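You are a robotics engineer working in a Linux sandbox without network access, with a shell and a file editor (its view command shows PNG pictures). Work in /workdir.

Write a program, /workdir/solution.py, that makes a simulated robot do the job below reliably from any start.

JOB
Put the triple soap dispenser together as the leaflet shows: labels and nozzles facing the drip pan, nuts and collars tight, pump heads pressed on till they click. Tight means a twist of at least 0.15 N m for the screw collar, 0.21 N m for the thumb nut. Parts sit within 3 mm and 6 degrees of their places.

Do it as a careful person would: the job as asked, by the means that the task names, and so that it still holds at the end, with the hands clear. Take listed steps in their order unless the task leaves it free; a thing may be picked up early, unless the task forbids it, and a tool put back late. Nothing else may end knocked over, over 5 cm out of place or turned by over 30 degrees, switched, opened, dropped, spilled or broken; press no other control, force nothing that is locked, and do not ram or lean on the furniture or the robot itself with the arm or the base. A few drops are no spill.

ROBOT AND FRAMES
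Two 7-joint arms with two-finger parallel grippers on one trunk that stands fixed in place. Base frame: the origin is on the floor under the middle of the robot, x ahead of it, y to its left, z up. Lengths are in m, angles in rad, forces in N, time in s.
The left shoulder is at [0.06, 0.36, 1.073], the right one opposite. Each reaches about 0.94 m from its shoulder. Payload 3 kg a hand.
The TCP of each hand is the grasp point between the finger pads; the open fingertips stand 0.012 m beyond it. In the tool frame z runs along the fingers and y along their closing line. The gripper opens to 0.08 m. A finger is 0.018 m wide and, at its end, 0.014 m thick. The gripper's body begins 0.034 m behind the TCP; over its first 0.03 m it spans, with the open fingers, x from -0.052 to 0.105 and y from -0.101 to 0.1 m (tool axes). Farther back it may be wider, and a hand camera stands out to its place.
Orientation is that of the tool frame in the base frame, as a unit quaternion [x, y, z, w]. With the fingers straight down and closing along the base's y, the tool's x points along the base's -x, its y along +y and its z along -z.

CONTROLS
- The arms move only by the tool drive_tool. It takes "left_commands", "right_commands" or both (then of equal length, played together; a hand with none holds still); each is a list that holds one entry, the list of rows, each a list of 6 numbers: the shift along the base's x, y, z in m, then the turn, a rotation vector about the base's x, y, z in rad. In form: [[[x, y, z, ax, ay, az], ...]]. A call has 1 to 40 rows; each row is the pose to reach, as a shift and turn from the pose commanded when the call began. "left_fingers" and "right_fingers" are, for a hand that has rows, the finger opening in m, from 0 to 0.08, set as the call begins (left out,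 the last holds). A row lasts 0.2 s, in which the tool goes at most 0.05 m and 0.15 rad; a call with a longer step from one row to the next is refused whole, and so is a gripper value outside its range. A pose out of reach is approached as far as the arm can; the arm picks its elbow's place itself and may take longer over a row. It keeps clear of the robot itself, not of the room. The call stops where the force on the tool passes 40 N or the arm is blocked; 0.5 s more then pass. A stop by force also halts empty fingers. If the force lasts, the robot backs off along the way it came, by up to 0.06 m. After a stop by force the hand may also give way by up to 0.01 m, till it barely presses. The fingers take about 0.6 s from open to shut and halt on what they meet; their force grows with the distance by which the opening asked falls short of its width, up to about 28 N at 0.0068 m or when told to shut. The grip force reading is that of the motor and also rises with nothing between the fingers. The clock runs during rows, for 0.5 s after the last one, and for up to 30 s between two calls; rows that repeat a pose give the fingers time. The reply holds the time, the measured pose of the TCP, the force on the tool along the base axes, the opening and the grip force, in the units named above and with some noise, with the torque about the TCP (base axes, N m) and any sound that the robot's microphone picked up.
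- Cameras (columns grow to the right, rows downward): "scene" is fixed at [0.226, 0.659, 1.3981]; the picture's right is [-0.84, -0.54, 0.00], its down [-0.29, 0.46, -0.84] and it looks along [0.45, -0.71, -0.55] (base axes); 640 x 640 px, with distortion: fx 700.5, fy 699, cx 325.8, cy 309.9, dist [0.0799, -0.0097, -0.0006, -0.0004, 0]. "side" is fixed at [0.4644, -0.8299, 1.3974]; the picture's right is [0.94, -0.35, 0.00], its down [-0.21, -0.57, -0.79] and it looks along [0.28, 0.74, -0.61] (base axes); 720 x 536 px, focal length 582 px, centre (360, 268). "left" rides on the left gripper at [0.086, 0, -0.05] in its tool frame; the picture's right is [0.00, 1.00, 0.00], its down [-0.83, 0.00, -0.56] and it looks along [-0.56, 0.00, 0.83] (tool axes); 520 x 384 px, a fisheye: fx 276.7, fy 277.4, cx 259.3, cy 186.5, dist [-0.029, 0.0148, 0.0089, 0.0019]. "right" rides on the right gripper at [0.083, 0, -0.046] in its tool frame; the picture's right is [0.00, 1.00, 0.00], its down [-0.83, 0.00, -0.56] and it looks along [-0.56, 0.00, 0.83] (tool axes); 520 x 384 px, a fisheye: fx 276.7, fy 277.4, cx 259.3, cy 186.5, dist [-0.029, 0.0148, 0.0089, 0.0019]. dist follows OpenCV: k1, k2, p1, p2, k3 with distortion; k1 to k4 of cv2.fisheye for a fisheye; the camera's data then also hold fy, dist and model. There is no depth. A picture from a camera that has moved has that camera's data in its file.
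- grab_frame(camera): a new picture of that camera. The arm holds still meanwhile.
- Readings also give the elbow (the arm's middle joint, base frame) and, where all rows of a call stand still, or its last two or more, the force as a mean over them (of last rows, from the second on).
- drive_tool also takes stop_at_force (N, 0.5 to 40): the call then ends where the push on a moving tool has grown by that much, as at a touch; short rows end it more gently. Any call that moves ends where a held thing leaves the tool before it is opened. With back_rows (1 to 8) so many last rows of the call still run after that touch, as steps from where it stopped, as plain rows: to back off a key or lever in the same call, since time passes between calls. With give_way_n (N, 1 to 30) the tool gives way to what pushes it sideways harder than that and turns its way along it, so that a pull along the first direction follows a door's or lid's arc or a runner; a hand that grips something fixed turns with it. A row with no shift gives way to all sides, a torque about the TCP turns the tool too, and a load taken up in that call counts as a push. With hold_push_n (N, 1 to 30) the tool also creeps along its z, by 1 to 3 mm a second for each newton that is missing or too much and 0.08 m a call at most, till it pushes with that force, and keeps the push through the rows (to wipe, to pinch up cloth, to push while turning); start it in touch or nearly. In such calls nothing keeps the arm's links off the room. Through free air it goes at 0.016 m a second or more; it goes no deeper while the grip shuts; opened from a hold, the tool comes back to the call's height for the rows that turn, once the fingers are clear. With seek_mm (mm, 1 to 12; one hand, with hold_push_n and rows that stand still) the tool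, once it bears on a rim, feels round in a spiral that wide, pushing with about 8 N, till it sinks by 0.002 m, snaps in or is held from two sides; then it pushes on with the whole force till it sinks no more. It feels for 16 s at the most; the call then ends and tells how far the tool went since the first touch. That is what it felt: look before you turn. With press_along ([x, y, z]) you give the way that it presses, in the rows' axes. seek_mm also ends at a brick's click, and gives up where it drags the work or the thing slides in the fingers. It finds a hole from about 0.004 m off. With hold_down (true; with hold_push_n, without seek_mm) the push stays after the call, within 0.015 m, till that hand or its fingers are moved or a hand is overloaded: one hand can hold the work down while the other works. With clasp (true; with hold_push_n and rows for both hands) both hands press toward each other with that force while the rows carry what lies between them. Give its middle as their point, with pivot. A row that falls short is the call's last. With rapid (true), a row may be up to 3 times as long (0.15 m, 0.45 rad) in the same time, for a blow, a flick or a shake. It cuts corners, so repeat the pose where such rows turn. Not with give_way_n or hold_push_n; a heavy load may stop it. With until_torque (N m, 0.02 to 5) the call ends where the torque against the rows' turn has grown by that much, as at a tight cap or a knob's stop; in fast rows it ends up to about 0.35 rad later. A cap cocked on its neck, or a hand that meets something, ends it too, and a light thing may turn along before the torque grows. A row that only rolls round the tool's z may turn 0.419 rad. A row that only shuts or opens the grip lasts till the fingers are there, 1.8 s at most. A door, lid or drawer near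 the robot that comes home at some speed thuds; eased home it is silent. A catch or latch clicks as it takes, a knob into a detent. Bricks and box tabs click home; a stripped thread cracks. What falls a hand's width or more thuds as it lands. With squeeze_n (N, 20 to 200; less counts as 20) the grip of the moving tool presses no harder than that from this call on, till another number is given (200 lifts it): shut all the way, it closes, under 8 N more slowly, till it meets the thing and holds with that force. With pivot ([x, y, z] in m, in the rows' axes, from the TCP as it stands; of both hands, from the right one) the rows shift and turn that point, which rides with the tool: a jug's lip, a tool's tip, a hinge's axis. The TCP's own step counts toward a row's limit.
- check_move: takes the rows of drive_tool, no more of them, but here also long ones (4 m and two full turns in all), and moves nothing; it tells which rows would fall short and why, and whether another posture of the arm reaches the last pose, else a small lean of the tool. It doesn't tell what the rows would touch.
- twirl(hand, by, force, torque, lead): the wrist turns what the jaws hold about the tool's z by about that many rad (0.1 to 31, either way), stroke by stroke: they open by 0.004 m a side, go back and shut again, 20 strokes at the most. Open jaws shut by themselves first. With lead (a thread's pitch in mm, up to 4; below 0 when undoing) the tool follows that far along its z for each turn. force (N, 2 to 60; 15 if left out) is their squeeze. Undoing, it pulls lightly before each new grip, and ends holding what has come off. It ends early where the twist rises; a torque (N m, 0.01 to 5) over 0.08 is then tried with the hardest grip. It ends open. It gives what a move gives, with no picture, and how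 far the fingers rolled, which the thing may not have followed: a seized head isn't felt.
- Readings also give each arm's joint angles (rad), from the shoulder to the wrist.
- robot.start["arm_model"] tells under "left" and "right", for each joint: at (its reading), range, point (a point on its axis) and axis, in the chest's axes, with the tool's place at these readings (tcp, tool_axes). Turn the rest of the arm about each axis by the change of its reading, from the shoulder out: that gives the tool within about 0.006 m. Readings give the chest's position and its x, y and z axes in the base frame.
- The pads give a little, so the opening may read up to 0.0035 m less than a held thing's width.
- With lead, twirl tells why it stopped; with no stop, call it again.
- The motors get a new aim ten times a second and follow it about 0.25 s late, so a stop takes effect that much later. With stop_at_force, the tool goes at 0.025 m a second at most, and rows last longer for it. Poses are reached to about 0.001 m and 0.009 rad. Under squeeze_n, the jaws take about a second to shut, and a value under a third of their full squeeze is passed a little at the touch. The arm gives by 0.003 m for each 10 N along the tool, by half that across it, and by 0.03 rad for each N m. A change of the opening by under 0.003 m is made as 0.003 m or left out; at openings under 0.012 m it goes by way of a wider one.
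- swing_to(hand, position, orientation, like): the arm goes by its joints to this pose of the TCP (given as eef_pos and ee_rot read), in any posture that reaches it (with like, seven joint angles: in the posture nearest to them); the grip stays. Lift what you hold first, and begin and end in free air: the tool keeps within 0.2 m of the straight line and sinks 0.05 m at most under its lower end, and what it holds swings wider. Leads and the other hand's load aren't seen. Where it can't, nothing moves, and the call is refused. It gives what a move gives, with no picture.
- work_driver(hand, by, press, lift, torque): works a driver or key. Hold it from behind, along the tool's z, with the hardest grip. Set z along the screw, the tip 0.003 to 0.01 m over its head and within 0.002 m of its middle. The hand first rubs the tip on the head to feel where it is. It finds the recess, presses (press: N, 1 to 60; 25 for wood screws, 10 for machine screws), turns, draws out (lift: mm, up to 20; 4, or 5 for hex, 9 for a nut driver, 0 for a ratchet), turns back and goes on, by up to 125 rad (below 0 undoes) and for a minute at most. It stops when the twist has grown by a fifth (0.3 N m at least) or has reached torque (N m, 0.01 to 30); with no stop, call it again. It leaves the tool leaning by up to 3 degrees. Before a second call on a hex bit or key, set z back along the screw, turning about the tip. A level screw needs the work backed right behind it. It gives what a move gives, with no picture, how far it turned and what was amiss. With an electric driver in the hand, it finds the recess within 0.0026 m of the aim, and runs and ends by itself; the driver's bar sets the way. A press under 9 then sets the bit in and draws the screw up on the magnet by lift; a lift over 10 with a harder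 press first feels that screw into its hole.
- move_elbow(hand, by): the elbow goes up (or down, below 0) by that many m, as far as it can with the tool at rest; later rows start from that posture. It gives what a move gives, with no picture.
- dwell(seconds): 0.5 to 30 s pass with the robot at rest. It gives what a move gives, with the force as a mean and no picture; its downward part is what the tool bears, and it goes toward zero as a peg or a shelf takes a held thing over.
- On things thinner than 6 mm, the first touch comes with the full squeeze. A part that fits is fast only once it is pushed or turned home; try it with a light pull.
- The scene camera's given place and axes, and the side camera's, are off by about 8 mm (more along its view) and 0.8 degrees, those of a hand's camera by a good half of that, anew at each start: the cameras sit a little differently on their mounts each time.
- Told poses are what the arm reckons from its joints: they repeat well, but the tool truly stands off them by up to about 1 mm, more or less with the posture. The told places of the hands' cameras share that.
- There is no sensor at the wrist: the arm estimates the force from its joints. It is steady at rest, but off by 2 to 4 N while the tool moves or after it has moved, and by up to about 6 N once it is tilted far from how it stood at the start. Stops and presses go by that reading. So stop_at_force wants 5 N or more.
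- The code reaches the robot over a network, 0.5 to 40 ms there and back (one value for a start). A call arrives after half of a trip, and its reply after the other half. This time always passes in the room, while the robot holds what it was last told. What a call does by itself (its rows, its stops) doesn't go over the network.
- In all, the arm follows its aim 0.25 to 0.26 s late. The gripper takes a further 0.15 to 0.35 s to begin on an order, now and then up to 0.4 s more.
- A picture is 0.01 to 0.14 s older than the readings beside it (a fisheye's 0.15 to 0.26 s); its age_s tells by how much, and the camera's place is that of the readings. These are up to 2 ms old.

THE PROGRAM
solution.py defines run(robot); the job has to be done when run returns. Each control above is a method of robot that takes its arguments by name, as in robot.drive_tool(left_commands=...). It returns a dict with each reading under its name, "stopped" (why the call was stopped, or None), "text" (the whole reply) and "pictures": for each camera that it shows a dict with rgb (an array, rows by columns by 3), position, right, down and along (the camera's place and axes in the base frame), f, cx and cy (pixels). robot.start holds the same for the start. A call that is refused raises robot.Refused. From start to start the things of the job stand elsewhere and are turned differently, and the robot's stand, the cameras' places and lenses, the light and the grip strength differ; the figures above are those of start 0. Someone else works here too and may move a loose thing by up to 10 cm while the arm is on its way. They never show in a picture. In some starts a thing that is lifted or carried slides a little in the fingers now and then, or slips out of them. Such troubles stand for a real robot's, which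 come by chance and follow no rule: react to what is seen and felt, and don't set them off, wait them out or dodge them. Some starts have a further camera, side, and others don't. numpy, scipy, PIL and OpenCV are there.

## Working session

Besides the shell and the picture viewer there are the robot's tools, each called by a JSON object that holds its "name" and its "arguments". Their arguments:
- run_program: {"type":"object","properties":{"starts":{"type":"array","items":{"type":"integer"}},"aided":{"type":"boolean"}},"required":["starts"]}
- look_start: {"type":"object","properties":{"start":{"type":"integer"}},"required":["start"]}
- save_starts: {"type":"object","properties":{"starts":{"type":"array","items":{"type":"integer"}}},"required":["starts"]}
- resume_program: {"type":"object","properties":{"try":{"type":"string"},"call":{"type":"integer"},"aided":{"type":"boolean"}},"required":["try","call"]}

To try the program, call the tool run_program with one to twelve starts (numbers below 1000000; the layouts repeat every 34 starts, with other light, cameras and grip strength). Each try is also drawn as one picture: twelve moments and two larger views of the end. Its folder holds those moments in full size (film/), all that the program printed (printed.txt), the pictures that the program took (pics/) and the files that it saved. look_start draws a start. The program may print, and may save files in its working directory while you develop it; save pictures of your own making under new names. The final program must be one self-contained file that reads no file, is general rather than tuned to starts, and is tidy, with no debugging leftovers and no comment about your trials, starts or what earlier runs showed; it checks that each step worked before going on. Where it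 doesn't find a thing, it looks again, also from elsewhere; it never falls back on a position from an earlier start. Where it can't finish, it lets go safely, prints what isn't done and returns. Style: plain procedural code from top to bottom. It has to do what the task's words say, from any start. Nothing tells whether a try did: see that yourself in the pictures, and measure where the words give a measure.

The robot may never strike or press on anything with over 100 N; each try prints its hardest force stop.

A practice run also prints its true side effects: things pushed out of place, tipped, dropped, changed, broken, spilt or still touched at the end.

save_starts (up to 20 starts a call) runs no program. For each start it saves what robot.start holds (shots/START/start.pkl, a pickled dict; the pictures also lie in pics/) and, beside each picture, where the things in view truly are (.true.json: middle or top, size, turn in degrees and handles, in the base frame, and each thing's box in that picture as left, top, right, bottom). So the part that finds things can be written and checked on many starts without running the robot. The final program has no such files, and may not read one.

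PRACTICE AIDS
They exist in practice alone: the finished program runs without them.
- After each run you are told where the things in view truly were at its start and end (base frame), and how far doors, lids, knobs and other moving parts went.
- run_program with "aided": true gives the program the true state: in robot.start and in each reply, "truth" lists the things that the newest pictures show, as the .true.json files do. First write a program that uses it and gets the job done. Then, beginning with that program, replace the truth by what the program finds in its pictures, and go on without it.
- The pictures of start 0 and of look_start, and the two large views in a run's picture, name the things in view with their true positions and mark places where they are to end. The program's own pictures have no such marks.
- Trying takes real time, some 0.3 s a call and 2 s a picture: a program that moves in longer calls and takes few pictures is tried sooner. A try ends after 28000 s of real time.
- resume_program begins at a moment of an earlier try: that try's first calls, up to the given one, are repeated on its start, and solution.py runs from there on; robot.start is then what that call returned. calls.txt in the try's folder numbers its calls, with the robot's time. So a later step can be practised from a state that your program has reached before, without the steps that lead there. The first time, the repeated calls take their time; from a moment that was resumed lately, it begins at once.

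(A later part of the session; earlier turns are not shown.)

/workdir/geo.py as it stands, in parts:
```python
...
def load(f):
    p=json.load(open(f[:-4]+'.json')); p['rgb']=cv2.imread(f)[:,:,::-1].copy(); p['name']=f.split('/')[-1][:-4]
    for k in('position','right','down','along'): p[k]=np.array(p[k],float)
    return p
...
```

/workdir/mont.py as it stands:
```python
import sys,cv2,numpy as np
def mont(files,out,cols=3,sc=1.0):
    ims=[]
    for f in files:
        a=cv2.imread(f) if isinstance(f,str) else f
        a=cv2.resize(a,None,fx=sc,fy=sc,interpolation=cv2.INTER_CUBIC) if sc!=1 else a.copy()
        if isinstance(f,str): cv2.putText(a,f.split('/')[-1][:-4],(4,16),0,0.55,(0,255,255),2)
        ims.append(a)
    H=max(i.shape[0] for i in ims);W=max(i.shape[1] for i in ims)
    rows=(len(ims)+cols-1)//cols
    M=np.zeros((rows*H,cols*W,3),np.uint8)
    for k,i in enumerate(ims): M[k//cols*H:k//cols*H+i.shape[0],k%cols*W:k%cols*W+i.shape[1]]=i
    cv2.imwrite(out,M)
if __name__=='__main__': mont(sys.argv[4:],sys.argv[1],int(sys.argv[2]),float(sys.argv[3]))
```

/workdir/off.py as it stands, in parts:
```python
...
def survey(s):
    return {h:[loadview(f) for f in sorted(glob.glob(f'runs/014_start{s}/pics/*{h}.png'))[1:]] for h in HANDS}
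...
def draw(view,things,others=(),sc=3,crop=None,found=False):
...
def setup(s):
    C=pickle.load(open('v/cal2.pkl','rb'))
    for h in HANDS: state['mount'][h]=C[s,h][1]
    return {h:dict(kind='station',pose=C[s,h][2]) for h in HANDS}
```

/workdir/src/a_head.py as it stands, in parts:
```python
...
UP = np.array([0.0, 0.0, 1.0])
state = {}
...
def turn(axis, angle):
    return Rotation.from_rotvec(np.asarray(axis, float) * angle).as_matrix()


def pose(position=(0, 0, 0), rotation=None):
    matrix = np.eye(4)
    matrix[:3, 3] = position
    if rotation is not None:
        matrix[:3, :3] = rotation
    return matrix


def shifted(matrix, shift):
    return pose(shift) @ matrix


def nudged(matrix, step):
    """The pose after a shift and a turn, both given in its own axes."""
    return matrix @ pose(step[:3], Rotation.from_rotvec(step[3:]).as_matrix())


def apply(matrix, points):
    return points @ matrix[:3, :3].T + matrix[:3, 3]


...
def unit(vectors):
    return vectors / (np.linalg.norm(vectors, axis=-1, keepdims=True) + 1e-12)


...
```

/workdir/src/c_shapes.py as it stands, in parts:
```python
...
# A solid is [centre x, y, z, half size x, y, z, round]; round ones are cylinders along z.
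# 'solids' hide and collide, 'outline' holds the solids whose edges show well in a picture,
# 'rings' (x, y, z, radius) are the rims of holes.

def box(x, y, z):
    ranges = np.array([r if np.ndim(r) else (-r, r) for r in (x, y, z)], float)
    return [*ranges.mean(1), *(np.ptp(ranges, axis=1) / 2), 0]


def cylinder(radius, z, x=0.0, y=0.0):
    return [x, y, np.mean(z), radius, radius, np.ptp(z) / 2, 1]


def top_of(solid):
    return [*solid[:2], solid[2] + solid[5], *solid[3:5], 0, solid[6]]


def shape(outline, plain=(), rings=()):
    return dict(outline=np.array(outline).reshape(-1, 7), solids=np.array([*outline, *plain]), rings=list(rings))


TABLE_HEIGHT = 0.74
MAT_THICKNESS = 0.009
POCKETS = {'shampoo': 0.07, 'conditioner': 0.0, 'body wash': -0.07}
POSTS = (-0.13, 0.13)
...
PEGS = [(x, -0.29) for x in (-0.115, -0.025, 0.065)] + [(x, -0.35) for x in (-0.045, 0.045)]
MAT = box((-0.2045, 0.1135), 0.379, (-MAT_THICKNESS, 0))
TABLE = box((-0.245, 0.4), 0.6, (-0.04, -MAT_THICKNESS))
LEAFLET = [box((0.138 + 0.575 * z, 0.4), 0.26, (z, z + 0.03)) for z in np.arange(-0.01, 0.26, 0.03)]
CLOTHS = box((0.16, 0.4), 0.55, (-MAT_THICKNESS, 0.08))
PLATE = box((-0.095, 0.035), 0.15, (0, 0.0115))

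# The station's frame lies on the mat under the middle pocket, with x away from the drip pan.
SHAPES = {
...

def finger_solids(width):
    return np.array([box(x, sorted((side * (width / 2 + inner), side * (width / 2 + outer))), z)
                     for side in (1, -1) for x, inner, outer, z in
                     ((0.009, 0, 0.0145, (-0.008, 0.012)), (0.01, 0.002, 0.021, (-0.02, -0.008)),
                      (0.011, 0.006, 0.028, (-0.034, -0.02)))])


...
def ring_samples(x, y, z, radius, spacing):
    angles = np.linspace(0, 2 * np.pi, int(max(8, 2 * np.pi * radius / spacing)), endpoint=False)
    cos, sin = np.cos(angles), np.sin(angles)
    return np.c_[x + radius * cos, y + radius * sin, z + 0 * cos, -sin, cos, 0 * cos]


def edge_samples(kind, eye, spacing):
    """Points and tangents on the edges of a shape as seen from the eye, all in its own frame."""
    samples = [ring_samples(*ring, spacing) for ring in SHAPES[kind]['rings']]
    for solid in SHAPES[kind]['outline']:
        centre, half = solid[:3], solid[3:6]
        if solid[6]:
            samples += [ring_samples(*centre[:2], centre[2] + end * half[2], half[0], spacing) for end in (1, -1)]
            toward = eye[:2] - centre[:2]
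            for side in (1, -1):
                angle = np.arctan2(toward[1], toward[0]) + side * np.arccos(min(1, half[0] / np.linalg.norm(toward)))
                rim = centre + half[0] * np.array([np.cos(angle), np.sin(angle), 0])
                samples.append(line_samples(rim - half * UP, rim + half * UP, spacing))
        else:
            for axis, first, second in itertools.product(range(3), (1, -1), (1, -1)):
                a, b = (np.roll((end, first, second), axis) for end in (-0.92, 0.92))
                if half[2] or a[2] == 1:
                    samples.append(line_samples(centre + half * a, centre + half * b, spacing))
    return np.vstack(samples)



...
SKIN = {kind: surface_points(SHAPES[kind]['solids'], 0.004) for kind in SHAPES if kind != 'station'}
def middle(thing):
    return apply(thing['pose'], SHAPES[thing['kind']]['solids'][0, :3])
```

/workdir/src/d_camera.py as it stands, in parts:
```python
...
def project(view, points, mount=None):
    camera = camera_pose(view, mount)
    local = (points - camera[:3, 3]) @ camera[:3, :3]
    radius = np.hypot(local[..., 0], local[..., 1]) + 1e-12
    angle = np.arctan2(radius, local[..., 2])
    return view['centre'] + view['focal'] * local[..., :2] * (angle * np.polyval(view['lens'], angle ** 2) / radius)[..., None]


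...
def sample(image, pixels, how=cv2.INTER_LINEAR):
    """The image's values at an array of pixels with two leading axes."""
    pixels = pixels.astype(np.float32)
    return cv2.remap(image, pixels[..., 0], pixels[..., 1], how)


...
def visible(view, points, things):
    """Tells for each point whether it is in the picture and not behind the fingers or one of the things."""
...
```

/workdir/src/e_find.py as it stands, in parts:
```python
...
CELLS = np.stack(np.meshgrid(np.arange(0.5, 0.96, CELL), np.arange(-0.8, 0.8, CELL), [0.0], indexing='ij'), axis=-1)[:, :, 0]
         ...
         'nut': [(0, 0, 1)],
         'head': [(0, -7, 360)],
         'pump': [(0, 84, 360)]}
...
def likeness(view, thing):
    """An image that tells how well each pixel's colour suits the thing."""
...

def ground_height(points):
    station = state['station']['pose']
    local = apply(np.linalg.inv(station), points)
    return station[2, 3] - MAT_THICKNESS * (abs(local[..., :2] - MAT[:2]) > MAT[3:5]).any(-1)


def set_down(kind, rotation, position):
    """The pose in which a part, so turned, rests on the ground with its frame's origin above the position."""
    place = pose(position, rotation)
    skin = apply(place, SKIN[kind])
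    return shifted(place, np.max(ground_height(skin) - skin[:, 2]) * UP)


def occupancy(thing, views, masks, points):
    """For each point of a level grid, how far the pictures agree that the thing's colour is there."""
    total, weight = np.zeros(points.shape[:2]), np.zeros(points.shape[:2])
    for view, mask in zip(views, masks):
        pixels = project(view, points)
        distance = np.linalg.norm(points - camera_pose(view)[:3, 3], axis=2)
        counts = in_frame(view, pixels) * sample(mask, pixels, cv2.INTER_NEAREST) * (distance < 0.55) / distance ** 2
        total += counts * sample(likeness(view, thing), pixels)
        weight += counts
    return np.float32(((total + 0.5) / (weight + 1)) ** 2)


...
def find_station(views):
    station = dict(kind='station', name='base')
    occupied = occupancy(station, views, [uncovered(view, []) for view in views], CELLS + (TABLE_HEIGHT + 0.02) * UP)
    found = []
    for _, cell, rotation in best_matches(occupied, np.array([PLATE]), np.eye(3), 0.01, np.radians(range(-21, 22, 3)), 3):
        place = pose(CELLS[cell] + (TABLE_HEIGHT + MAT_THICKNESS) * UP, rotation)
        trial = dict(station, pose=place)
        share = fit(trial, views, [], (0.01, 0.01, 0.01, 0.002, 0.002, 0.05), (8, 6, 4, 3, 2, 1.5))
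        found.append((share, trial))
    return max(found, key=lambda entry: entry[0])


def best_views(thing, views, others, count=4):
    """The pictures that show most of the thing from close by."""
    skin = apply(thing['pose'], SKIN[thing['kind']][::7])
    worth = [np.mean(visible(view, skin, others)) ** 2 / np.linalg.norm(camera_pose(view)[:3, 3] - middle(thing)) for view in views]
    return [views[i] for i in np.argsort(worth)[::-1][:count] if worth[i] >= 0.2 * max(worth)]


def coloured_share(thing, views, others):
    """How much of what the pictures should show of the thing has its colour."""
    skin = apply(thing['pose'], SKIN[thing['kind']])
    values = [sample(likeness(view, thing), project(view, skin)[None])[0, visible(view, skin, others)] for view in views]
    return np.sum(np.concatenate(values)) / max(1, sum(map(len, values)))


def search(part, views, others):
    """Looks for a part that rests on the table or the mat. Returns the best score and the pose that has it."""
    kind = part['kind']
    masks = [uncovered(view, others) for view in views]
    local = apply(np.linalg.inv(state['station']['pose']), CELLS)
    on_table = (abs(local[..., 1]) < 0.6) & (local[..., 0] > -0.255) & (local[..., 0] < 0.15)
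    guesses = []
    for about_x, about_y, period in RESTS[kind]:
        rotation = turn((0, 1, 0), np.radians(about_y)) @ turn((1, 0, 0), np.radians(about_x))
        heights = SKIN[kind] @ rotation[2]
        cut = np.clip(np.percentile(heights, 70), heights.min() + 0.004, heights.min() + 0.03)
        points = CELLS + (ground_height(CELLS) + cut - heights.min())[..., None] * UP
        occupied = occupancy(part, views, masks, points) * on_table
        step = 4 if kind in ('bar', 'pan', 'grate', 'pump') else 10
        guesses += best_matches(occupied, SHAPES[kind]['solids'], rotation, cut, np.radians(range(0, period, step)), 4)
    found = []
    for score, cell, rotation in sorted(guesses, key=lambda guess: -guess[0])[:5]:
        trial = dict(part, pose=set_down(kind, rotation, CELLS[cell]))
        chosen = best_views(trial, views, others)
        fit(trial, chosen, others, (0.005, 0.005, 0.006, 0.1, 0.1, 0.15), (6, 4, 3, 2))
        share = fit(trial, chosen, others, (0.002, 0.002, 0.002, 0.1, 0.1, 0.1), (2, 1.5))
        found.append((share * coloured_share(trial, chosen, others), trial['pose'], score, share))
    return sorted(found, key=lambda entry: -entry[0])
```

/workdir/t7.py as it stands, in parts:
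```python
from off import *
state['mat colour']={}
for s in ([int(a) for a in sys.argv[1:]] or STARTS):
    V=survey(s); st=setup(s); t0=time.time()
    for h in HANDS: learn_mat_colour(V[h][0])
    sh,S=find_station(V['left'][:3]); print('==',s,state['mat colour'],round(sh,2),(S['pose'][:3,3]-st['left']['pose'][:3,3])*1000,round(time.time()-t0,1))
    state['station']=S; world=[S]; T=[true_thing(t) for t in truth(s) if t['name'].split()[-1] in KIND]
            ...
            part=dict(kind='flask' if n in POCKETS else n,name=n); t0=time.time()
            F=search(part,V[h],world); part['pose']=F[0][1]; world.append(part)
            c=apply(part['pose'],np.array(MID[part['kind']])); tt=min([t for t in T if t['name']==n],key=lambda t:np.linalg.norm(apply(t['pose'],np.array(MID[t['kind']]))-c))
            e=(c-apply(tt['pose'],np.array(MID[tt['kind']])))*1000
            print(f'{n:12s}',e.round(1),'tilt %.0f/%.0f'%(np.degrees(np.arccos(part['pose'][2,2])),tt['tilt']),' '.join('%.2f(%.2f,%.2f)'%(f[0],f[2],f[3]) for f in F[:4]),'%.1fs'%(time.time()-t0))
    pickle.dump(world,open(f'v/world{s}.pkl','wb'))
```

View /workdir/v/o.png

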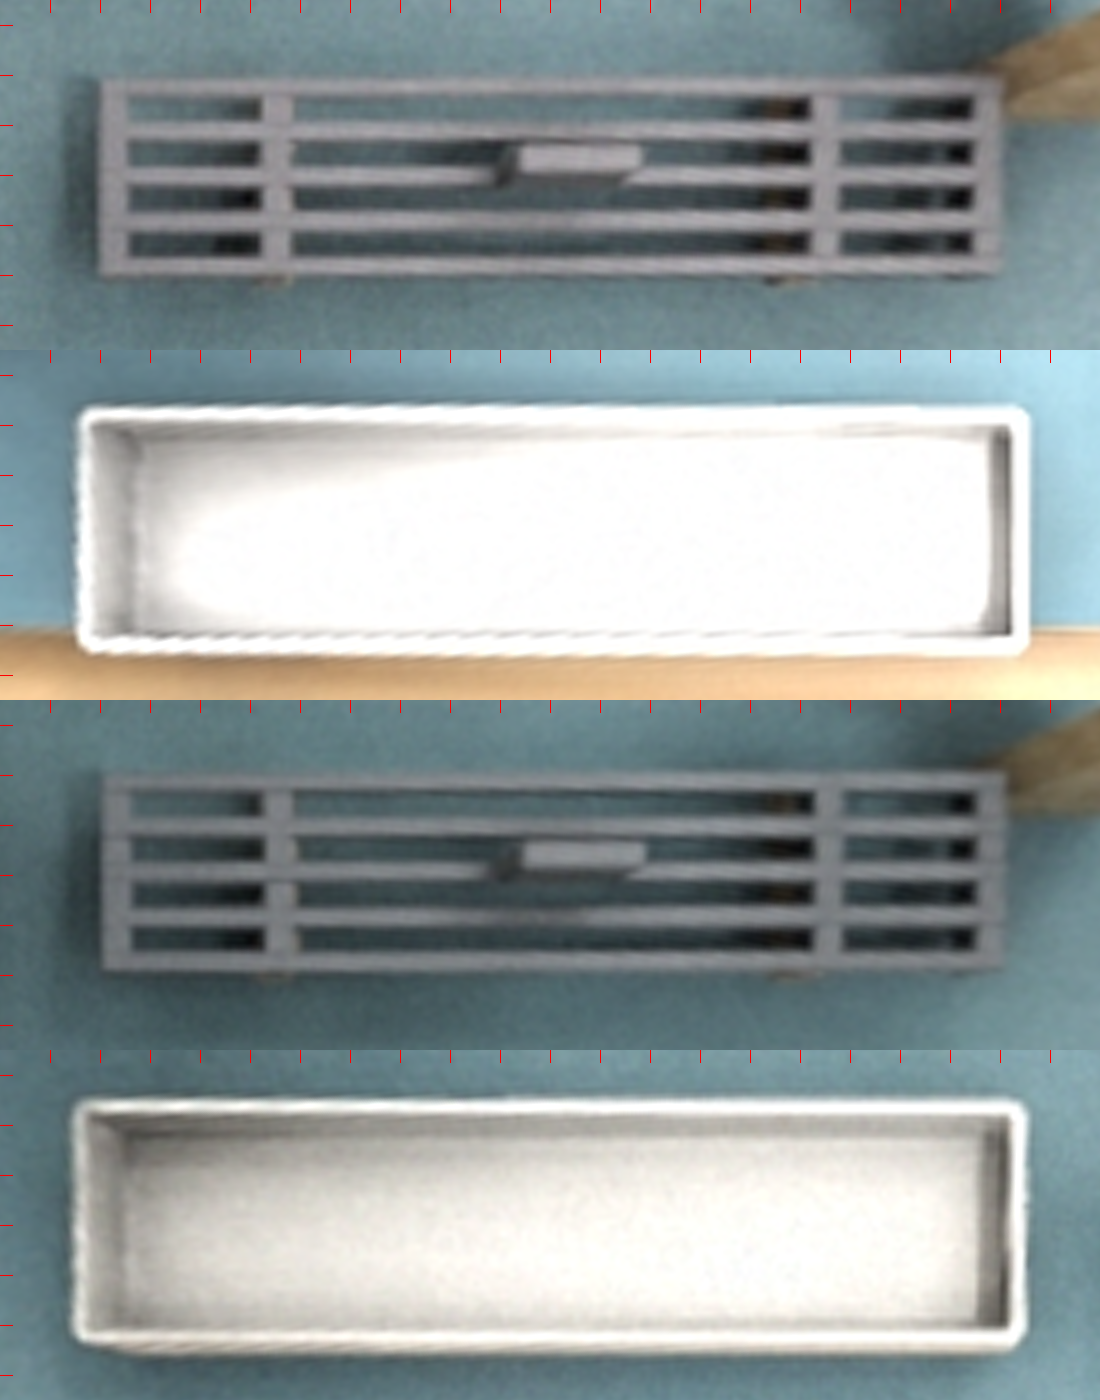

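```bash
cd /workdir; python - <<'E'
s=open('src/c_shapes.py').read()
a=s.index("def shape("); b=s.index("TABLE_HEIGHT")
s=s[:a]+'''def shape(outlined, plain=(), marks=()):
    return dict(outline=np.array([*outlined, *marks]), solids=np.array([*outlined, *plain]))


'''+s[b:]
s=s.replace("""# 'solids' hide and collide, 'outline' holds the solids whose edges show well in a picture,
# 'rings' (x, y, z, radius) are the rims of holes.""","""# A shape's 'solids' hide and collide; its 'outline' holds the edges that show well in a picture.""")
s=s.replace('''def top_of(solid):
    return [*solid[:2], solid[2] + solid[5], *solid[3:5], 0, solid[6]]
''','''def top_of(solid):
    return [*solid[:2], solid[2] + solid[5], *solid[3:5], 0, solid[6]]


def ring(radius, z, y=0.0):
    return cylinder(radius, (z, z), y=y)
''')
a=s.index("# The station's frame"); b=s.index("def finger_solids")
s=s[:a]+'''BLOCK = box(0.031, 0.105, (0.0135, 0.034))
SUPPORTS = [*[box((-0.185, -0.135), (y - 0.0035, y + 0.0035), (0, 0.01)) for y in (-0.169, -0.059)],
            *[box((0.058, 0.108), (y - 0.0035, y + 0.0035), (0, 0.012)) for y in (-0.1, 0.1)]]
RACK = box((-0.146, 0.055), (-0.241, -0.205), (0.097, 0.1045))
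PAN = box(0.0248, 0.0952, (0, 0.0177))
GRATE = box(0.0198, 0.0902, (0, 0.0105))
TAB = box(0.0026, 0.012, (0.01, 0.028))
BAR = box(0.0222, 0.1452, (0, 0.0061))

# The station's frame lies on the mat under the middle pocket, with x away from the drip pan.
# A part's frame lies under its middle, with the label or nozzle toward -x.
SHAPES = {
    'station': shape(
        [BLOCK, RACK, *[cylinder(0.006, (0.0125, 0.105), y=y) for y in POSTS],
         *[cylinder(0.0035, (0.105, 0.1257), y=y) for y in POSTS]],
        [PLATE, MAT, TABLE, CLOTHS, *LEAFLET, *SUPPORTS, *[cylinder(0.0035, (0, 0.008), x, y) for x, y in PEGS],
         *[box((x, x + 0.01), (-0.241, -0.205), (0, 0.097)) for x in (-0.146, 0.045)]],
        [top_of(PLATE), top_of(MAT)]),
    'pan': shape([PAN], marks=[box(0.0222, 0.0926, (0.0177, 0.0177))]),
    'grate': shape([], [GRATE, TAB], [top_of(GRATE), top_of(TAB), *[box(0.0162, (y - 0.003, y + 0.003), (0.0105, 0.0105)) for y in (-0.055, 0.055)],
                                      box(0.0163, 0.0847, (0.0105, 0.0105))]),
    'flask': shape([box(0.0234, 0.0234, (0, 0.0912)), cylinder(0.0128, (0.093, 0.1163))], marks=[ring(0.0091, 0.116)]),
    'bar': shape([], [BAR], [top_of(BAR), *[ring(0.0139, 0.0061, y) for y in POCKETS.values()], *[ring(0.0038, 0.0061, y) for y in POSTS]]),
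    'nut': shape([cylinder(0.0139, (0.007, 0.0175))], [cylinder(0.008, (0, 0.007))], [ring(0.0041, 0.0172)]),
    'pump': shape([cylinder(0.0127, (0, 0.003)), cylinder(0.0038, (0.0185, 0.03)), cylinder(0.0069, (0.003, 0.0185)),
                   cylinder(0.0074, (-0.027, 0)), cylinder(0.0022, (-0.1, -0.037))]),
    'collar': shape([cylinder(0.0179, (0, 0.017))], marks=[ring(0.007, 0.0175)]),
    'head': shape([cylinder(0.01, (0, 0.016)), cylinder(0.012, (0.0163, 0.0195)), box((-0.0517, -0.012), 0.0042, (0.014, 0.0195))],
                  [cylinder(0.0025, (0.01, 0.014), x=-0.047)]),
}


'''+s[b:]
s=s.replace("""    samples = [ring_samples(*ring, spacing) for ring in SHAPES[kind]['rings']]
""","""    samples = []
""")
s=s.replace("""        if solid[6]:
            samples += [ring_samples""","""        if solid[6] and not half[2]:
            samples.append(ring_samples(*centre, half[0], spacing))
        elif solid[6]:
            samples += [ring_samples""")
s=s.replace("PLATE = box((-0.095, 0.035), 0.15, (0, 0.0115))\n\nBLOCK","PLATE = box((-0.095, 0.035), 0.15, (0, 0.0115))\nBLOCK")
open('src/c_shapes.py','w').write(s)

s=open('src/e_find.py').read()
a=s.index("def ground_height"); b=s.index("def set_down")
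s=s[:a]+'''def ground_height(points, grounds=(MAT, *SUPPORTS)):
    station = state['station']['pose']
    local = apply(np.linalg.inv(station), points)
    heights = [np.where((abs(local[..., :2] - solid[:2]) < solid[3:5]).all(-1), solid[2] + solid[5], -MAT_THICKNESS) for solid in grounds]
    return station[2, 3] + np.max(heights, axis=0)


'''+s[b:]
s=s.replace("points = CELLS + (ground_height(CELLS) + cut","points = CELLS + (ground_height(CELLS, [MAT]) + cut")
a=s.index("    found = []\n    for score, cell, rotation in sorted")
s=s[:a]+'''    guesses = sorted(guesses, key=lambda guess: -guess[0])
    trials = [dict(part, pose=set_down(kind, rotation, CELLS[cell])) for score, cell, rotation in guesses[:5] if score > 0.6 * guesses[0][0]]
    for trial in trials:
        settle(trial, best_views(trial, views, others), others, (6, 4, 3))
    return polish(max(trials, key=lambda trial: trial['score']), views, others)


def levelled(rotation, limit=0.07):
    """The rotation with one axis exactly upright, if it is nearly so; else None."""
    axis = rotation[:, np.argmax(abs(rotation[2]))]
    error = np.cross(axis, np.sign(axis[2]) * UP)
    return turn(unit(error), np.arcsin(np.linalg.norm(error))) @ rotation if np.linalg.norm(error) < limit else None


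def settle(part, views, others, reaches):
    """Fits a part's pose from a rough one and scores it by its edges and its colour."""
    fit(part, views, others, (0.005, 0.005, 0.005, 0.15, 0.15, 0.15), reaches)
    level = levelled(part['pose'][:3, :3])
    if level is not None:
        centre = middle(part)
        part['pose'] = pose(centre, level @ part['pose'][:3, :3].T) @ shifted(part['pose'], -centre)
    tilt = 0.1 if level is None else 0.001
    share = fit(part, views, others, (0.002, 0.002, 0.002, tilt, tilt, 0.1), (2, 1.5))
    part['score'] = share * coloured_share(part, views, others)


def polish(part, views, others, tries=12):
    """Fits the part again from poses near its own and returns the best fit."""
    views = best_views(part, views, others)
    settle(part, views, others, (3,))
    for _ in range(tries):
        centre = pose(middle(part))
        step = state['random'].normal(size=6) * (0.003, 0.003, 0.002, 0.1, 0.1, 0.08)
        trial = dict(part, pose=nudged(centre, step) @ np.linalg.inv(centre) @ part['pose'])
        settle(trial, views, others, (5, 4, 3))
        if trial['score'] > part['score'] + 0.01:
            part = trial
        if part['score'] > GOOD_SCORE[part['kind']]:
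            break
    return part


GOOD_SCORE = {'flask': 0.7, 'pan': 0.8, 'grate': 0.7, 'bar': 0.8, 'collar': 0.6, 'nut': 0.6, 'head': 0.55, 'pump': 0.5}
'''
open('src/e_find.py','w').write(s)
s=open('t7.py').read()
s=s.replace("F=search(part,V[h],world); part['pose']=F[0][1]; world.append(part)","part=search(part,V[h],world); world.append(part)")
s=s.replace("""' '.join('%.2f(%.2f,%.2f)'%(f[0],f[2],f[3]) for f in F[:4]),""","'%.2f'%part['score'],")
s=s.replace("state['mat colour']={}","state['mat colour']={}; state['random']=np.random.default_rng(0)")
s=s.replace("            print(f'{n:12s}'","            R.setdefault(part['kind'],[]).append(round(part['score'],2))\n            if (np.abs(e).max()>1.5 and not(n=='nut' and np.abs(e).max()>25)) or abs(np.degrees(np.arccos(part['pose'][2,2]))-tt['tilt'])>3: print(f'{n:12s}'")
s=s.replace("for s in ([","R={}\nfor s in ([")+"for k in R: print(k,np.sort(R[k]))\n"
s=s.replace("s,state['mat colour'],","s,")
open('t7.py','w').write(s)
E
python t7.py
```

```text
== 0 0.77 [-0.1807 -0.0606  0.0201] 0.7
== 2 0.79 [-0.1895 -0.0661  0.0231] 0.7
pan          [ 0.4  0.2 -3.3] tilt 9/0 0.51 2.7s
== 3 0.81 [-0.1726 -0.0155  0.1171] 0.7
head         [-0.4  1.6  0.5] tilt 0/0 0.58 0.9s
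head         [-0.6  1.9 -0.1] tilt 2/0 0.54 1.6s
head         [-0.5  1.8  1.4] tilt 3/0 0.42 1.7s
nut          [-0.4  2.   0.3] tilt 0/0 0.62 0.5s
nut          [58.1  3.3  0.5] tilt 5/0 0.61 0.4s
== 4 0.79 [-0.1898 -0.07   -0.0469] 0.7
pan          [-0.4  0.3 -0.2] tilt 8/13 0.58 2.4s
== 11 0.83 [-0.2471 -0.0604  0.0429] 0.7
head         [-0.8  1.   0.6] tilt 8/0 0.50 1.5s
head         [0.2 1.1 0.5] tilt 5/0 0.47 1.7s
nut          [155.3 -28.7   0.5] tilt 3/0 0.60 0.5s
nut          [-0.5  1.4  0.3] tilt 9/0 0.57 1.0s
== 14 0.74 [-0.1938 -0.0797  0.0404] 0.6
shampoo      [ 0.6 -0.1 -1.7] tilt 90/90 0.71 1.5s
conditioner  [ 1.3 -9.8  0.7] tilt 0/0 0.25 2.7s
pan          [-1.   0.9 -0.1] tilt 10/14 0.53 2.5s
head         [-0.3  0.2  1. ] tilt 5/0 0.50 1.9s
== 16 0.72 [-0.18   -0.2047  0.0036] 0.7
pan          [ 0.2  0.6 -1.5] tilt 0/16 0.45 2.5s
collar       [-0.1  0.1  0.5] tilt 5/0 0.59 1.1s
collar       [0.3 0.1 0.3] tilt 4/0 0.60 0.4s
head         [0.7 0.6 1. ] tilt 3/0 0.53 1.9s
== 19 0.8 [-0.2028 -0.0833  0.0527] 0.7
== 24 0.77 [-0.2305 -0.1591 -0.1466] 0.7
pan          [-0.5  0.4 -2.3] tilt 5/0 0.51 2.6s
head         [-1.4  1.3  0.1] tilt 16/13 0.60 0.9s
== 25 0.82 [-0.2611 -0.0564  0.0772] 0.8
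shampoo      [ 6.5  3.9 -1.8] tilt 0/0 0.27 3.2s
head         [ 0.7 -0.5  1.2] tilt 3/0 0.59 1.0s
== 28 0.75 [-0.2561 -0.082   0.1911] 0.8
pan          [0.4 0.6 3.2] tilt 8/0 0.45 3.0s
head         [0.6 1.8 1. ] tilt 0/0 0.55 2.0s
head         [ 0.5  1.8 -0.3] tilt 5/0 0.50 2.0s
nut          [ 0.7  1.6 -0.4] tilt 0/0 0.61 1.1s
== 32 0.77 [-0.1789  0.0121  0.0302] 0.8
head         [-1.6 -0.8  1.4] tilt 0/0 0.56 1.8s
nut          [-57.8  44.6   1. ] tilt 6/0 0.60 0.5s
nut          [-0.8 -0.4  0.6] tilt 4/0 0.61 0.5s
flask [0.25 0.27 0.44 0.5  0.51 0.52 0.52 0.52 0.53 0.53 0.53 0.53 0.53 0.55 0.56 0.58 0.58 0.59 0.6  0.6  0.61 0.61 0.61 0.61 0.64 0.65 0.66 0.67 0.67 0.67 0.68 0.71 0.71 0.72 0.76 0.77]
bar [0.71 0.76 0.8  0.81 0.83 0.84 0.85 0.86 0.87 0.87 0.88 0.88]
pan [0.45 0.45 0.51 0.51 0.53 0.53 0.54 0.56 0.58 0.62 0.65 0.68]
collar [0.55 0.56 0.58 0.59 0.59 0.6  0.6  0.6  0.6  0.6  0.61 0.61 0.62 0.63 0.64 0.64 0.64 0.65 0.65 0.65 0.65 0.65 0.66 0.66 0.67 0.67 0.67 0.67 0.68 0.68 0.69 0.69 0.69 0.73 0.73 0.73]
grate [0.71 0.72 0.73 0.74 0.74 0.76 0.76 0.76 0.77 0.8  0.81 0.82]
head [0.42 0.47 0.5  0.5  0.5  0.5  0.51 0.52 0.52 0.53 0.54 0.55 0.55 0.55 0.56 0.56 0.56 0.58 0.58 0.58 0.59 0.59 0.59 0.59 0.6  0.6  0.6  0.6  0.61 0.61 0.61 0.61 0.62 0.62 0.63 0.63]
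nut [0.55 0.56 0.57 0.57 0.6  0.6  0.6  0.61 0.61 0.61 0.61 0.62 0.62 0.62 0.63 0.63 0.65 0.65 0.65 0.66 0.66 0.68 0.69 0.7 ]
```

```bash
cd /workdir; cat > t8.py <<'E'
from off import *
state['mat colour']={}
o=[]
for s,n in ((14,'conditioner'),(25,'shampoo'),(16,'pan'),(28,'pan')):
    V=survey(s); st=setup(s); W=pickle.load(open(f'v/world{s}.pkl','rb')); state['station']=W[0]
    t=[t for t in W if t['name']==n][0]; others=[w for w in W if w is not t]
    for v in (best_views(t,V['left'],others)*2)[:4]: o.append(draw(v,[t],others,3,480))
mont(o,'v/o.png',4)
E
python t8.py
```

```text
(no output)
```

View /workdir/v/o.png

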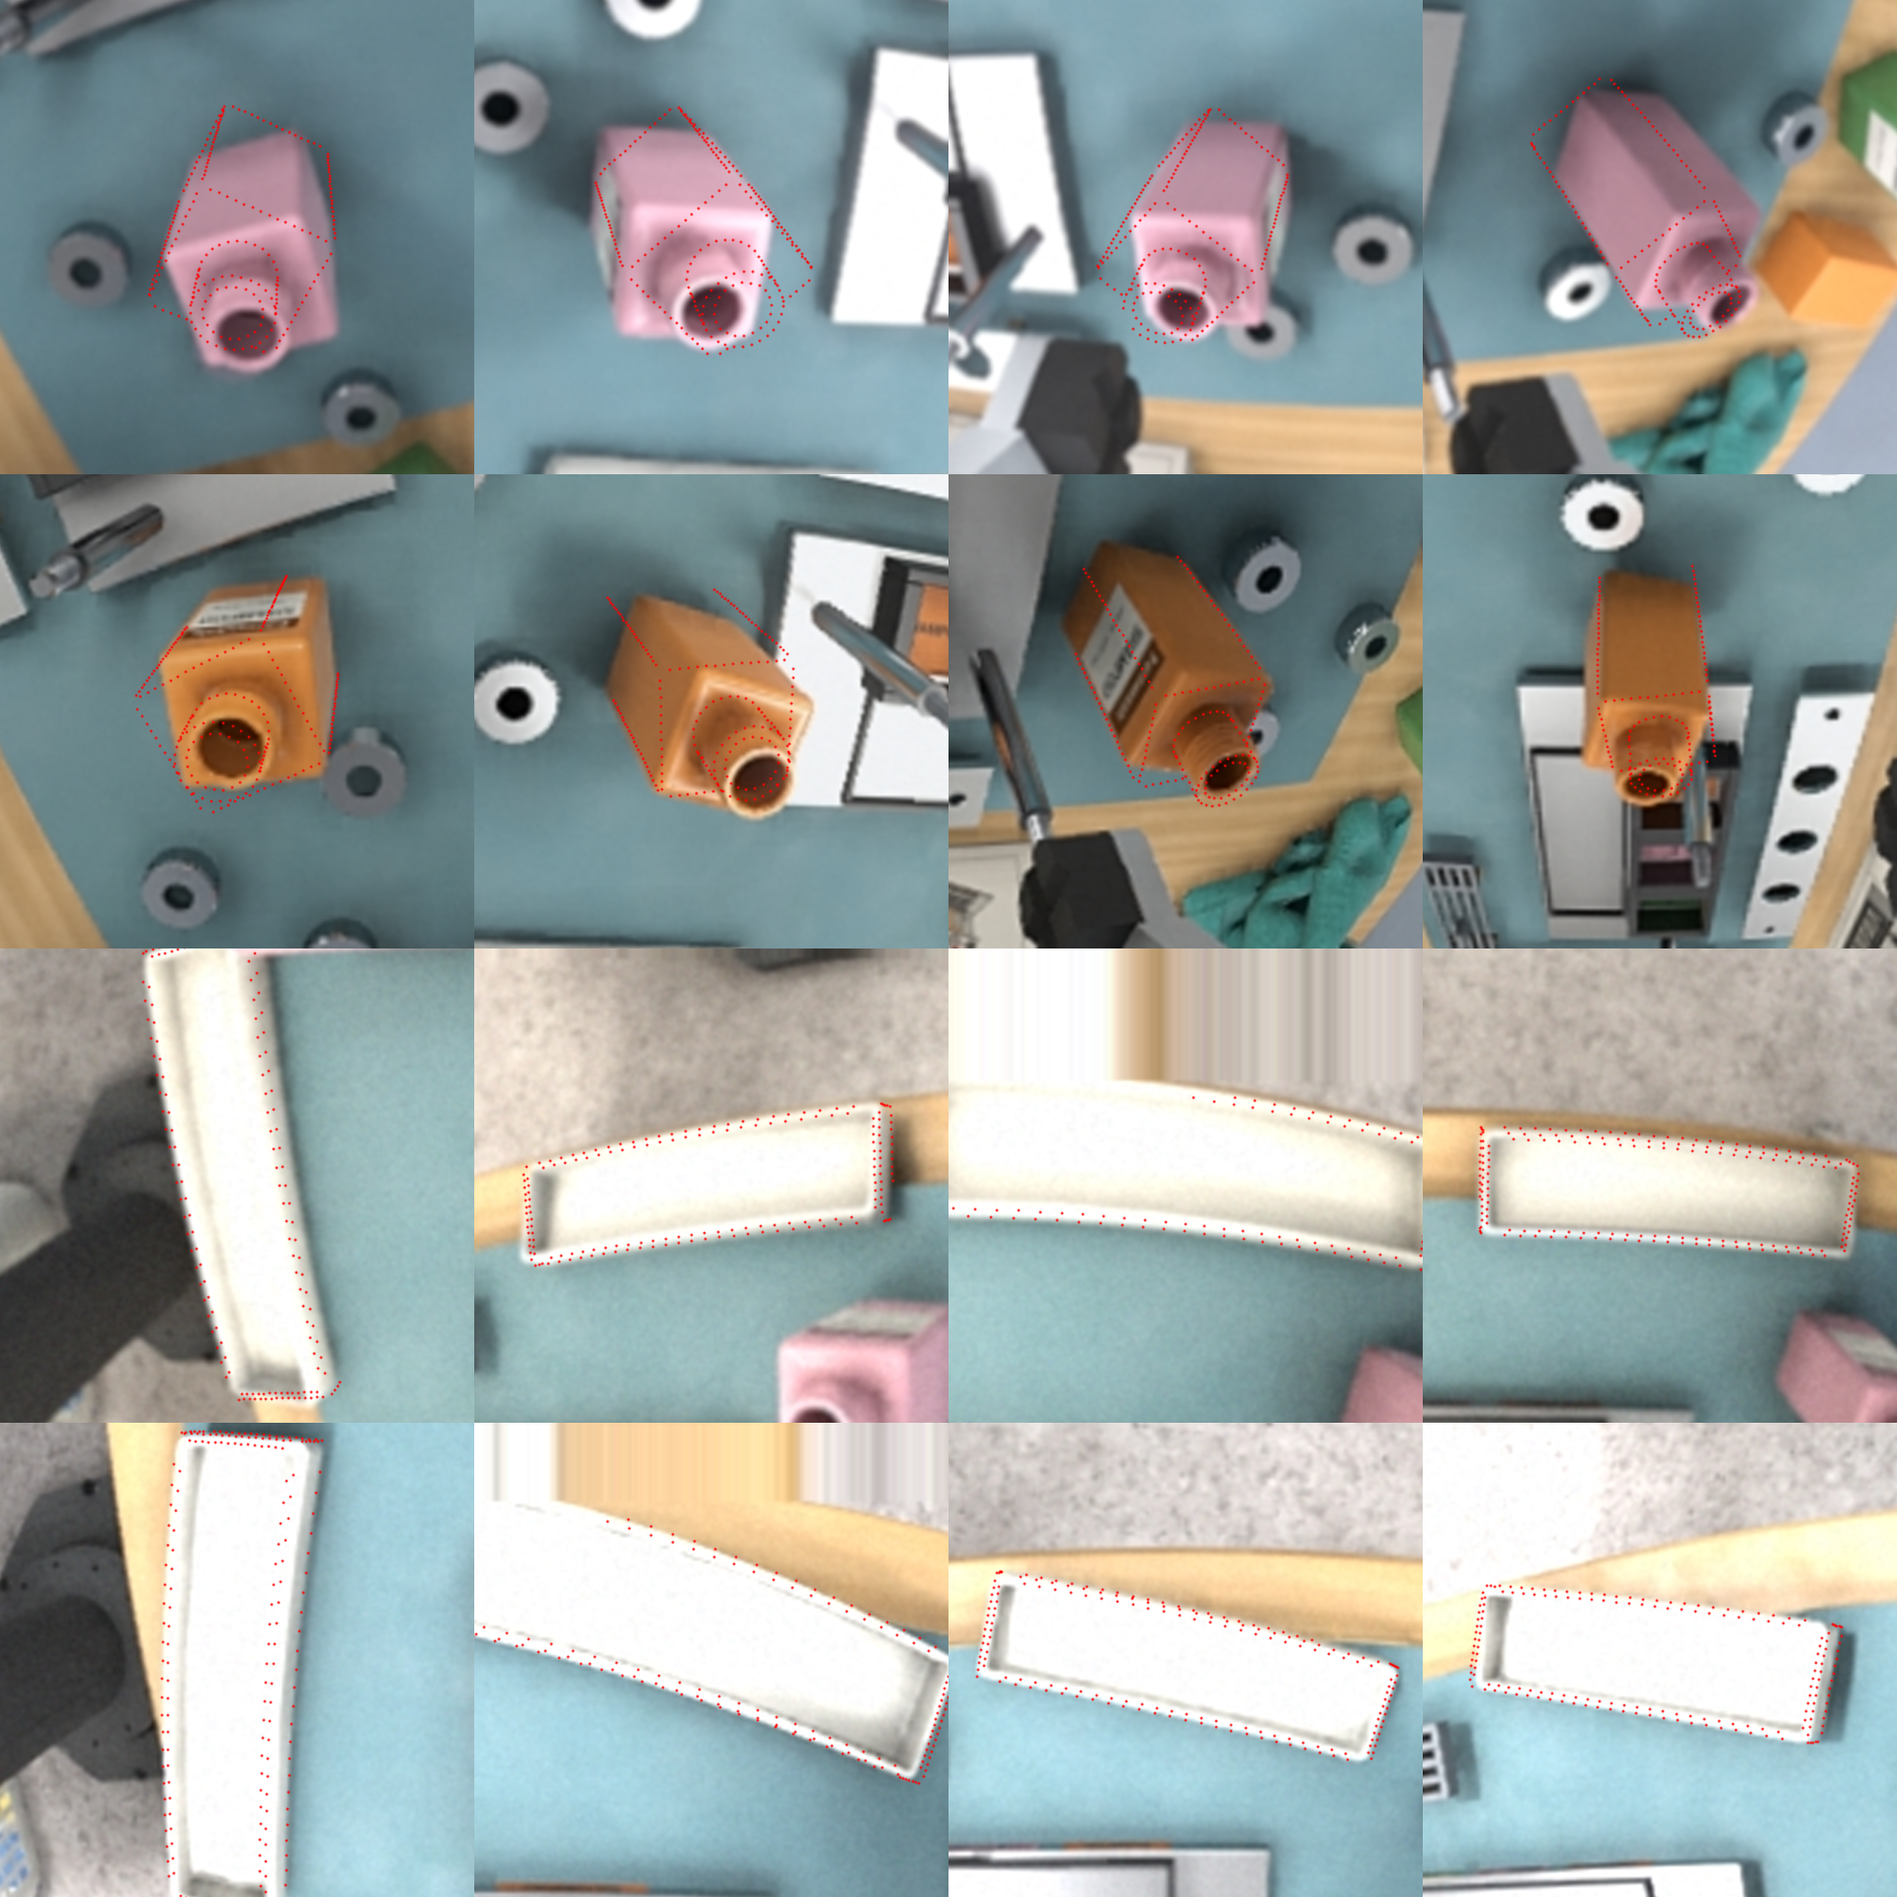

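```bash
cd /workdir; python - <<'E'
s=open('src/c_shapes.py').read()
s=s.replace("""[cylinder(0.0127, (0, 0.003)), cylinder(0.0038, (0.0185, 0.03)), cylinder(0.0069, (0.003, 0.0185)),
                   cylinder(0.0074, (-0.027, 0)), cylinder(0.0022, (-0.1, -0.037))]""","""[cylinder(0.0074, (-0.027, 0)), cylinder(0.0127, (0, 0.003)), cylinder(0.0069, (0.003, 0.0185)),
                   cylinder(0.0038, (0.0185, 0.03)), cylinder(0.0022, (-0.1, -0.037))]""")
open('src/c_shapes.py','w').write(s)
s=open('src/e_find.py').read()
a=s.index("def set_down"); b=s.index("def occupancy")
s=s[:a]+'''TIPPINGS = Rotation.from_rotvec([(x, y, 0) for x in range(-20, 21) for y in range(-20, 21) if np.hypot(x, y) < 21], degrees=True).as_matrix()


def turned_about(place, centre, rotation):
    return pose(centre, rotation) @ shifted(place, -centre)


def set_down(part):
    """The pose in which the part comes to rest on the ground below it, tipping a little if it must."""
    centre = middle(part)
    skin = apply(part['pose'], SKIN[part['kind']])
    heights = np.max(ground_height(skin) - TIPPINGS[:, 2] @ (skin - centre).T, axis=1)
    best = np.argmin(heights + 0.004 * np.arccos(TIPPINGS[:, 2, 2]) ** 2)
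    return shifted(turned_about(part['pose'], centre, TIPPINGS[best]), (heights[best] - centre[2]) * UP)


'''+s[b:]
a=s.index("    trials = [dict(part, pose=set_down")
s=s[:a]+'''    trials = [dict(part, pose=pose(CELLS[cell], rotation)) for score, cell, rotation in guesses[:5] if score > 0.6 * guesses[0][0]]
    for trial in trials:
        trial['pose'] = set_down(trial)
        chosen = best_views(trial, views, others)
        slide_onto_colour(trial, chosen, others)
        settle(trial, chosen, others, (5, 4, 3))
    return polish(max(trials, key=lambda trial: trial['score']), views, others)


def slide_onto_colour(part, views, others):
    """Shifts and turns a part over the ground until the pictures show its colour all over it."""
    centre = middle(part)
    skin = apply(part['pose'], SKIN[part['kind']][::len(SKIN[part['kind']]) // 150 + 1])
    seen = [skin[visible(view, skin, others)] - centre for view in views]
    images = [cv2.GaussianBlur(likeness(view, part), (0, 0), 1.5) for view in views]
    best, spread = np.zeros(3), np.array([0.006, 0.006, 0.012 / np.max(np.linalg.norm((skin - centre)[:, :2], axis=1))])
    for shrink in (1, 0.5, 0.25):
        steps = best + shrink * spread * np.vstack([np.zeros(3), state['random'].normal(size=(200, 3))])
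        turns = Rotation.from_rotvec(-steps[:, 2:] * UP).as_matrix()
        scores = sum(sample(image, project(view, points @ turns + centre + (steps * (1, 1, 0))[:, None])).sum(1)
                     for view, image, points in zip(views, images, seen) if len(points))
        best = steps[np.argmax(scores)]
    part['pose'] = shifted(turned_about(part['pose'], centre, turn(UP, best[2])), best * (1, 1, 0))
    part['pose'] = set_down(part)


def levelling(rotation):
    """The turn that sets the most upright of the rotation's axes exactly upright, and its angle."""
    axis = rotation[:, np.argmax(abs(rotation[2]))]
    error = np.cross(axis, np.sign(axis[2]) * UP)
    angle = np.arcsin(np.linalg.norm(error))
    return turn(unit(error), angle), angle


def settle(part, views, others, reaches):
    """Fits a resting part's pose from a rough one and scores it by its edges and its colour."""
    tilt = 0.02 if part['kind'] == 'pan' else 0.1
    fit(part, views, others, (0.005, 0.005, 0.003, tilt, tilt, 0.15), reaches)
    level, angle = levelling(part['pose'][:3, :3])
    if angle < 0.07:
        part['pose'], tilt = turned_about(part['pose'], middle(part), level), 0.001
    share = fit(part, views, others, (0.002, 0.002, 0.002, tilt, tilt, 0.1), (2, 1.5))
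    part['score'] = share * coloured_share(part, views, others)


def polish(part, views, others):
    """Fits the part again from poses near its own and returns the best fit."""
    views = best_views(part, views, others)
    settle(part, views, others, (3,))
    for attempt in range(24):
        if part['score'] > (0.6 if attempt < 6 else 0.45):
            break
        step = state['random'].normal(size=6) * (0.003, 0.003, 0.002, 0.12, 0.12, 0.15)
        trial = dict(part, pose=shifted(turned_about(part['pose'], middle(part), turn(step[3:], 1)), step[:3]))
        if attempt % 2 == 0 or attempt < 6 and part['kind'] == 'pan':
            trial['pose'] = set_down(trial)
        settle(trial, views, others, (5, 4, 3))
        if trial['score'] > part['score'] + 0.02:
            part = trial
    return part
'''
s=s.replace("'head': [(0, -7, 360)]","'head': [(0, 0, 360)]")
open('src/e_find.py','w').write(s)
E
sed -i 's/np.abs(e).max()>1.5/np.abs(e).max()>2/' t7.py; python t7.py
```

```text
== 0 0.77 [-0.1807 -0.0606  0.0201] 0.6
== 2 0.79 [-0.1895 -0.0661  0.0231] 0.6
== 3 0.81 [-0.1726 -0.0155  0.1171] 0.6
head         [-0.5  2.   0.1] tilt 0/0 0.44 2.1s
nut          [58.1  3.2  0.5] tilt 4/0 0.62 0.4s
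== 4 0.79 [-0.1898 -0.07   -0.0469] 0.6
== 11 0.83 [-0.2471 -0.0604  0.0429] 0.6
head         [-0.7  0.9  0.7] tilt 7/0 0.50 1.2s
head         [0.2 1.1 0.5] tilt 4/0 0.49 1.3s
nut          [-0.5  1.4  0.4] tilt 9/0 0.57 0.6s
== 14 0.74 [-0.1938 -0.0797  0.0404] 0.6
collar       [ 0.3 -0.7  0.6] tilt 4/0 0.58 0.6s
head         [-0.3  0.2  1. ] tilt 5/0 0.50 1.2s
== 16 0.72 [-0.18   -0.2047  0.0036] 0.6
pan          [-0.6  0.4  2.3] tilt 15/16 0.46 1.5s
head         [0.7 0.6 1. ] tilt 4/0 0.53 1.2s
== 19 0.8 [-0.2028 -0.0833  0.0527] 0.6
== 24 0.77 [-0.2305 -0.1591 -0.1466] 0.6
pan          [-1.   0.3  2.2] tilt 0/0 0.48 1.6s
== 25 0.82 [-0.2611 -0.0564  0.0772] 0.6
body wash    [ 1.3  4.1 -1.6] tilt 0/0 0.28 3.9s
head         [ 0.8 -0.5  1.2] tilt 4/0 0.60 0.9s
== 28 0.75 [-0.2561 -0.082   0.1911] 0.6
== 32 0.77 [-0.1789  0.0121  0.0302] 0.7
nut          [-57.5  45.7   0.7] tilt 8/0 0.59 0.7s
flask [0.28 0.48 0.49 0.5  0.5  0.51 0.51 0.51 0.52 0.52 0.52 0.53 0.53 0.55 0.57 0.59 0.6  0.6  0.6  0.6  0.61 0.61 0.62 0.63 0.64 0.65 0.66 0.66 0.67 0.67 0.68 0.69 0.71 0.73 0.76 0.77]
bar [0.71 0.73 0.79 0.79 0.8  0.84 0.85 0.86 0.87 0.87 0.88 0.88]
pan [0.35 0.46 0.47 0.48 0.53 0.53 0.53 0.56 0.57 0.57 0.58 0.59]
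collar [0.53 0.54 0.56 0.58 0.59 0.59 0.6  0.6  0.6  0.63 0.63 0.63 0.63 0.63 0.63 0.64 0.64 0.65 0.65 0.65 0.65 0.66 0.66 0.66 0.67 0.67 0.67 0.68 0.68 0.68 0.68 0.7  0.7  0.72 0.73 0.74]
grate [0.71 0.72 0.73 0.74 0.74 0.75 0.76 0.76 0.77 0.8  0.8  0.82]
head [0.44 0.49 0.5  0.5  0.5  0.51 0.52 0.52 0.52 0.53 0.53 0.54 0.54 0.55 0.55 0.56 0.56 0.58 0.58 0.58 0.58 0.59 0.59 0.6  0.6  0.6  0.61 0.61 0.61 0.61 0.62 0.62 0.62 0.63 0.63 0.64]
nut [0.53 0.55 0.55 0.57 0.57 0.59 0.59 0.59 0.61 0.62 0.62 0.62 0.62 0.63 0.63 0.63 0.64 0.64 0.64 0.64 0.65 0.67 0.68 0.72]
```

```bash
cd /workdir; sed -i "s/for s,n in .*/for s,n in eval(sys.argv[1]):/" t8.py; python t8.py "[(25,'body wash')]"
```

```text
(no output)
```

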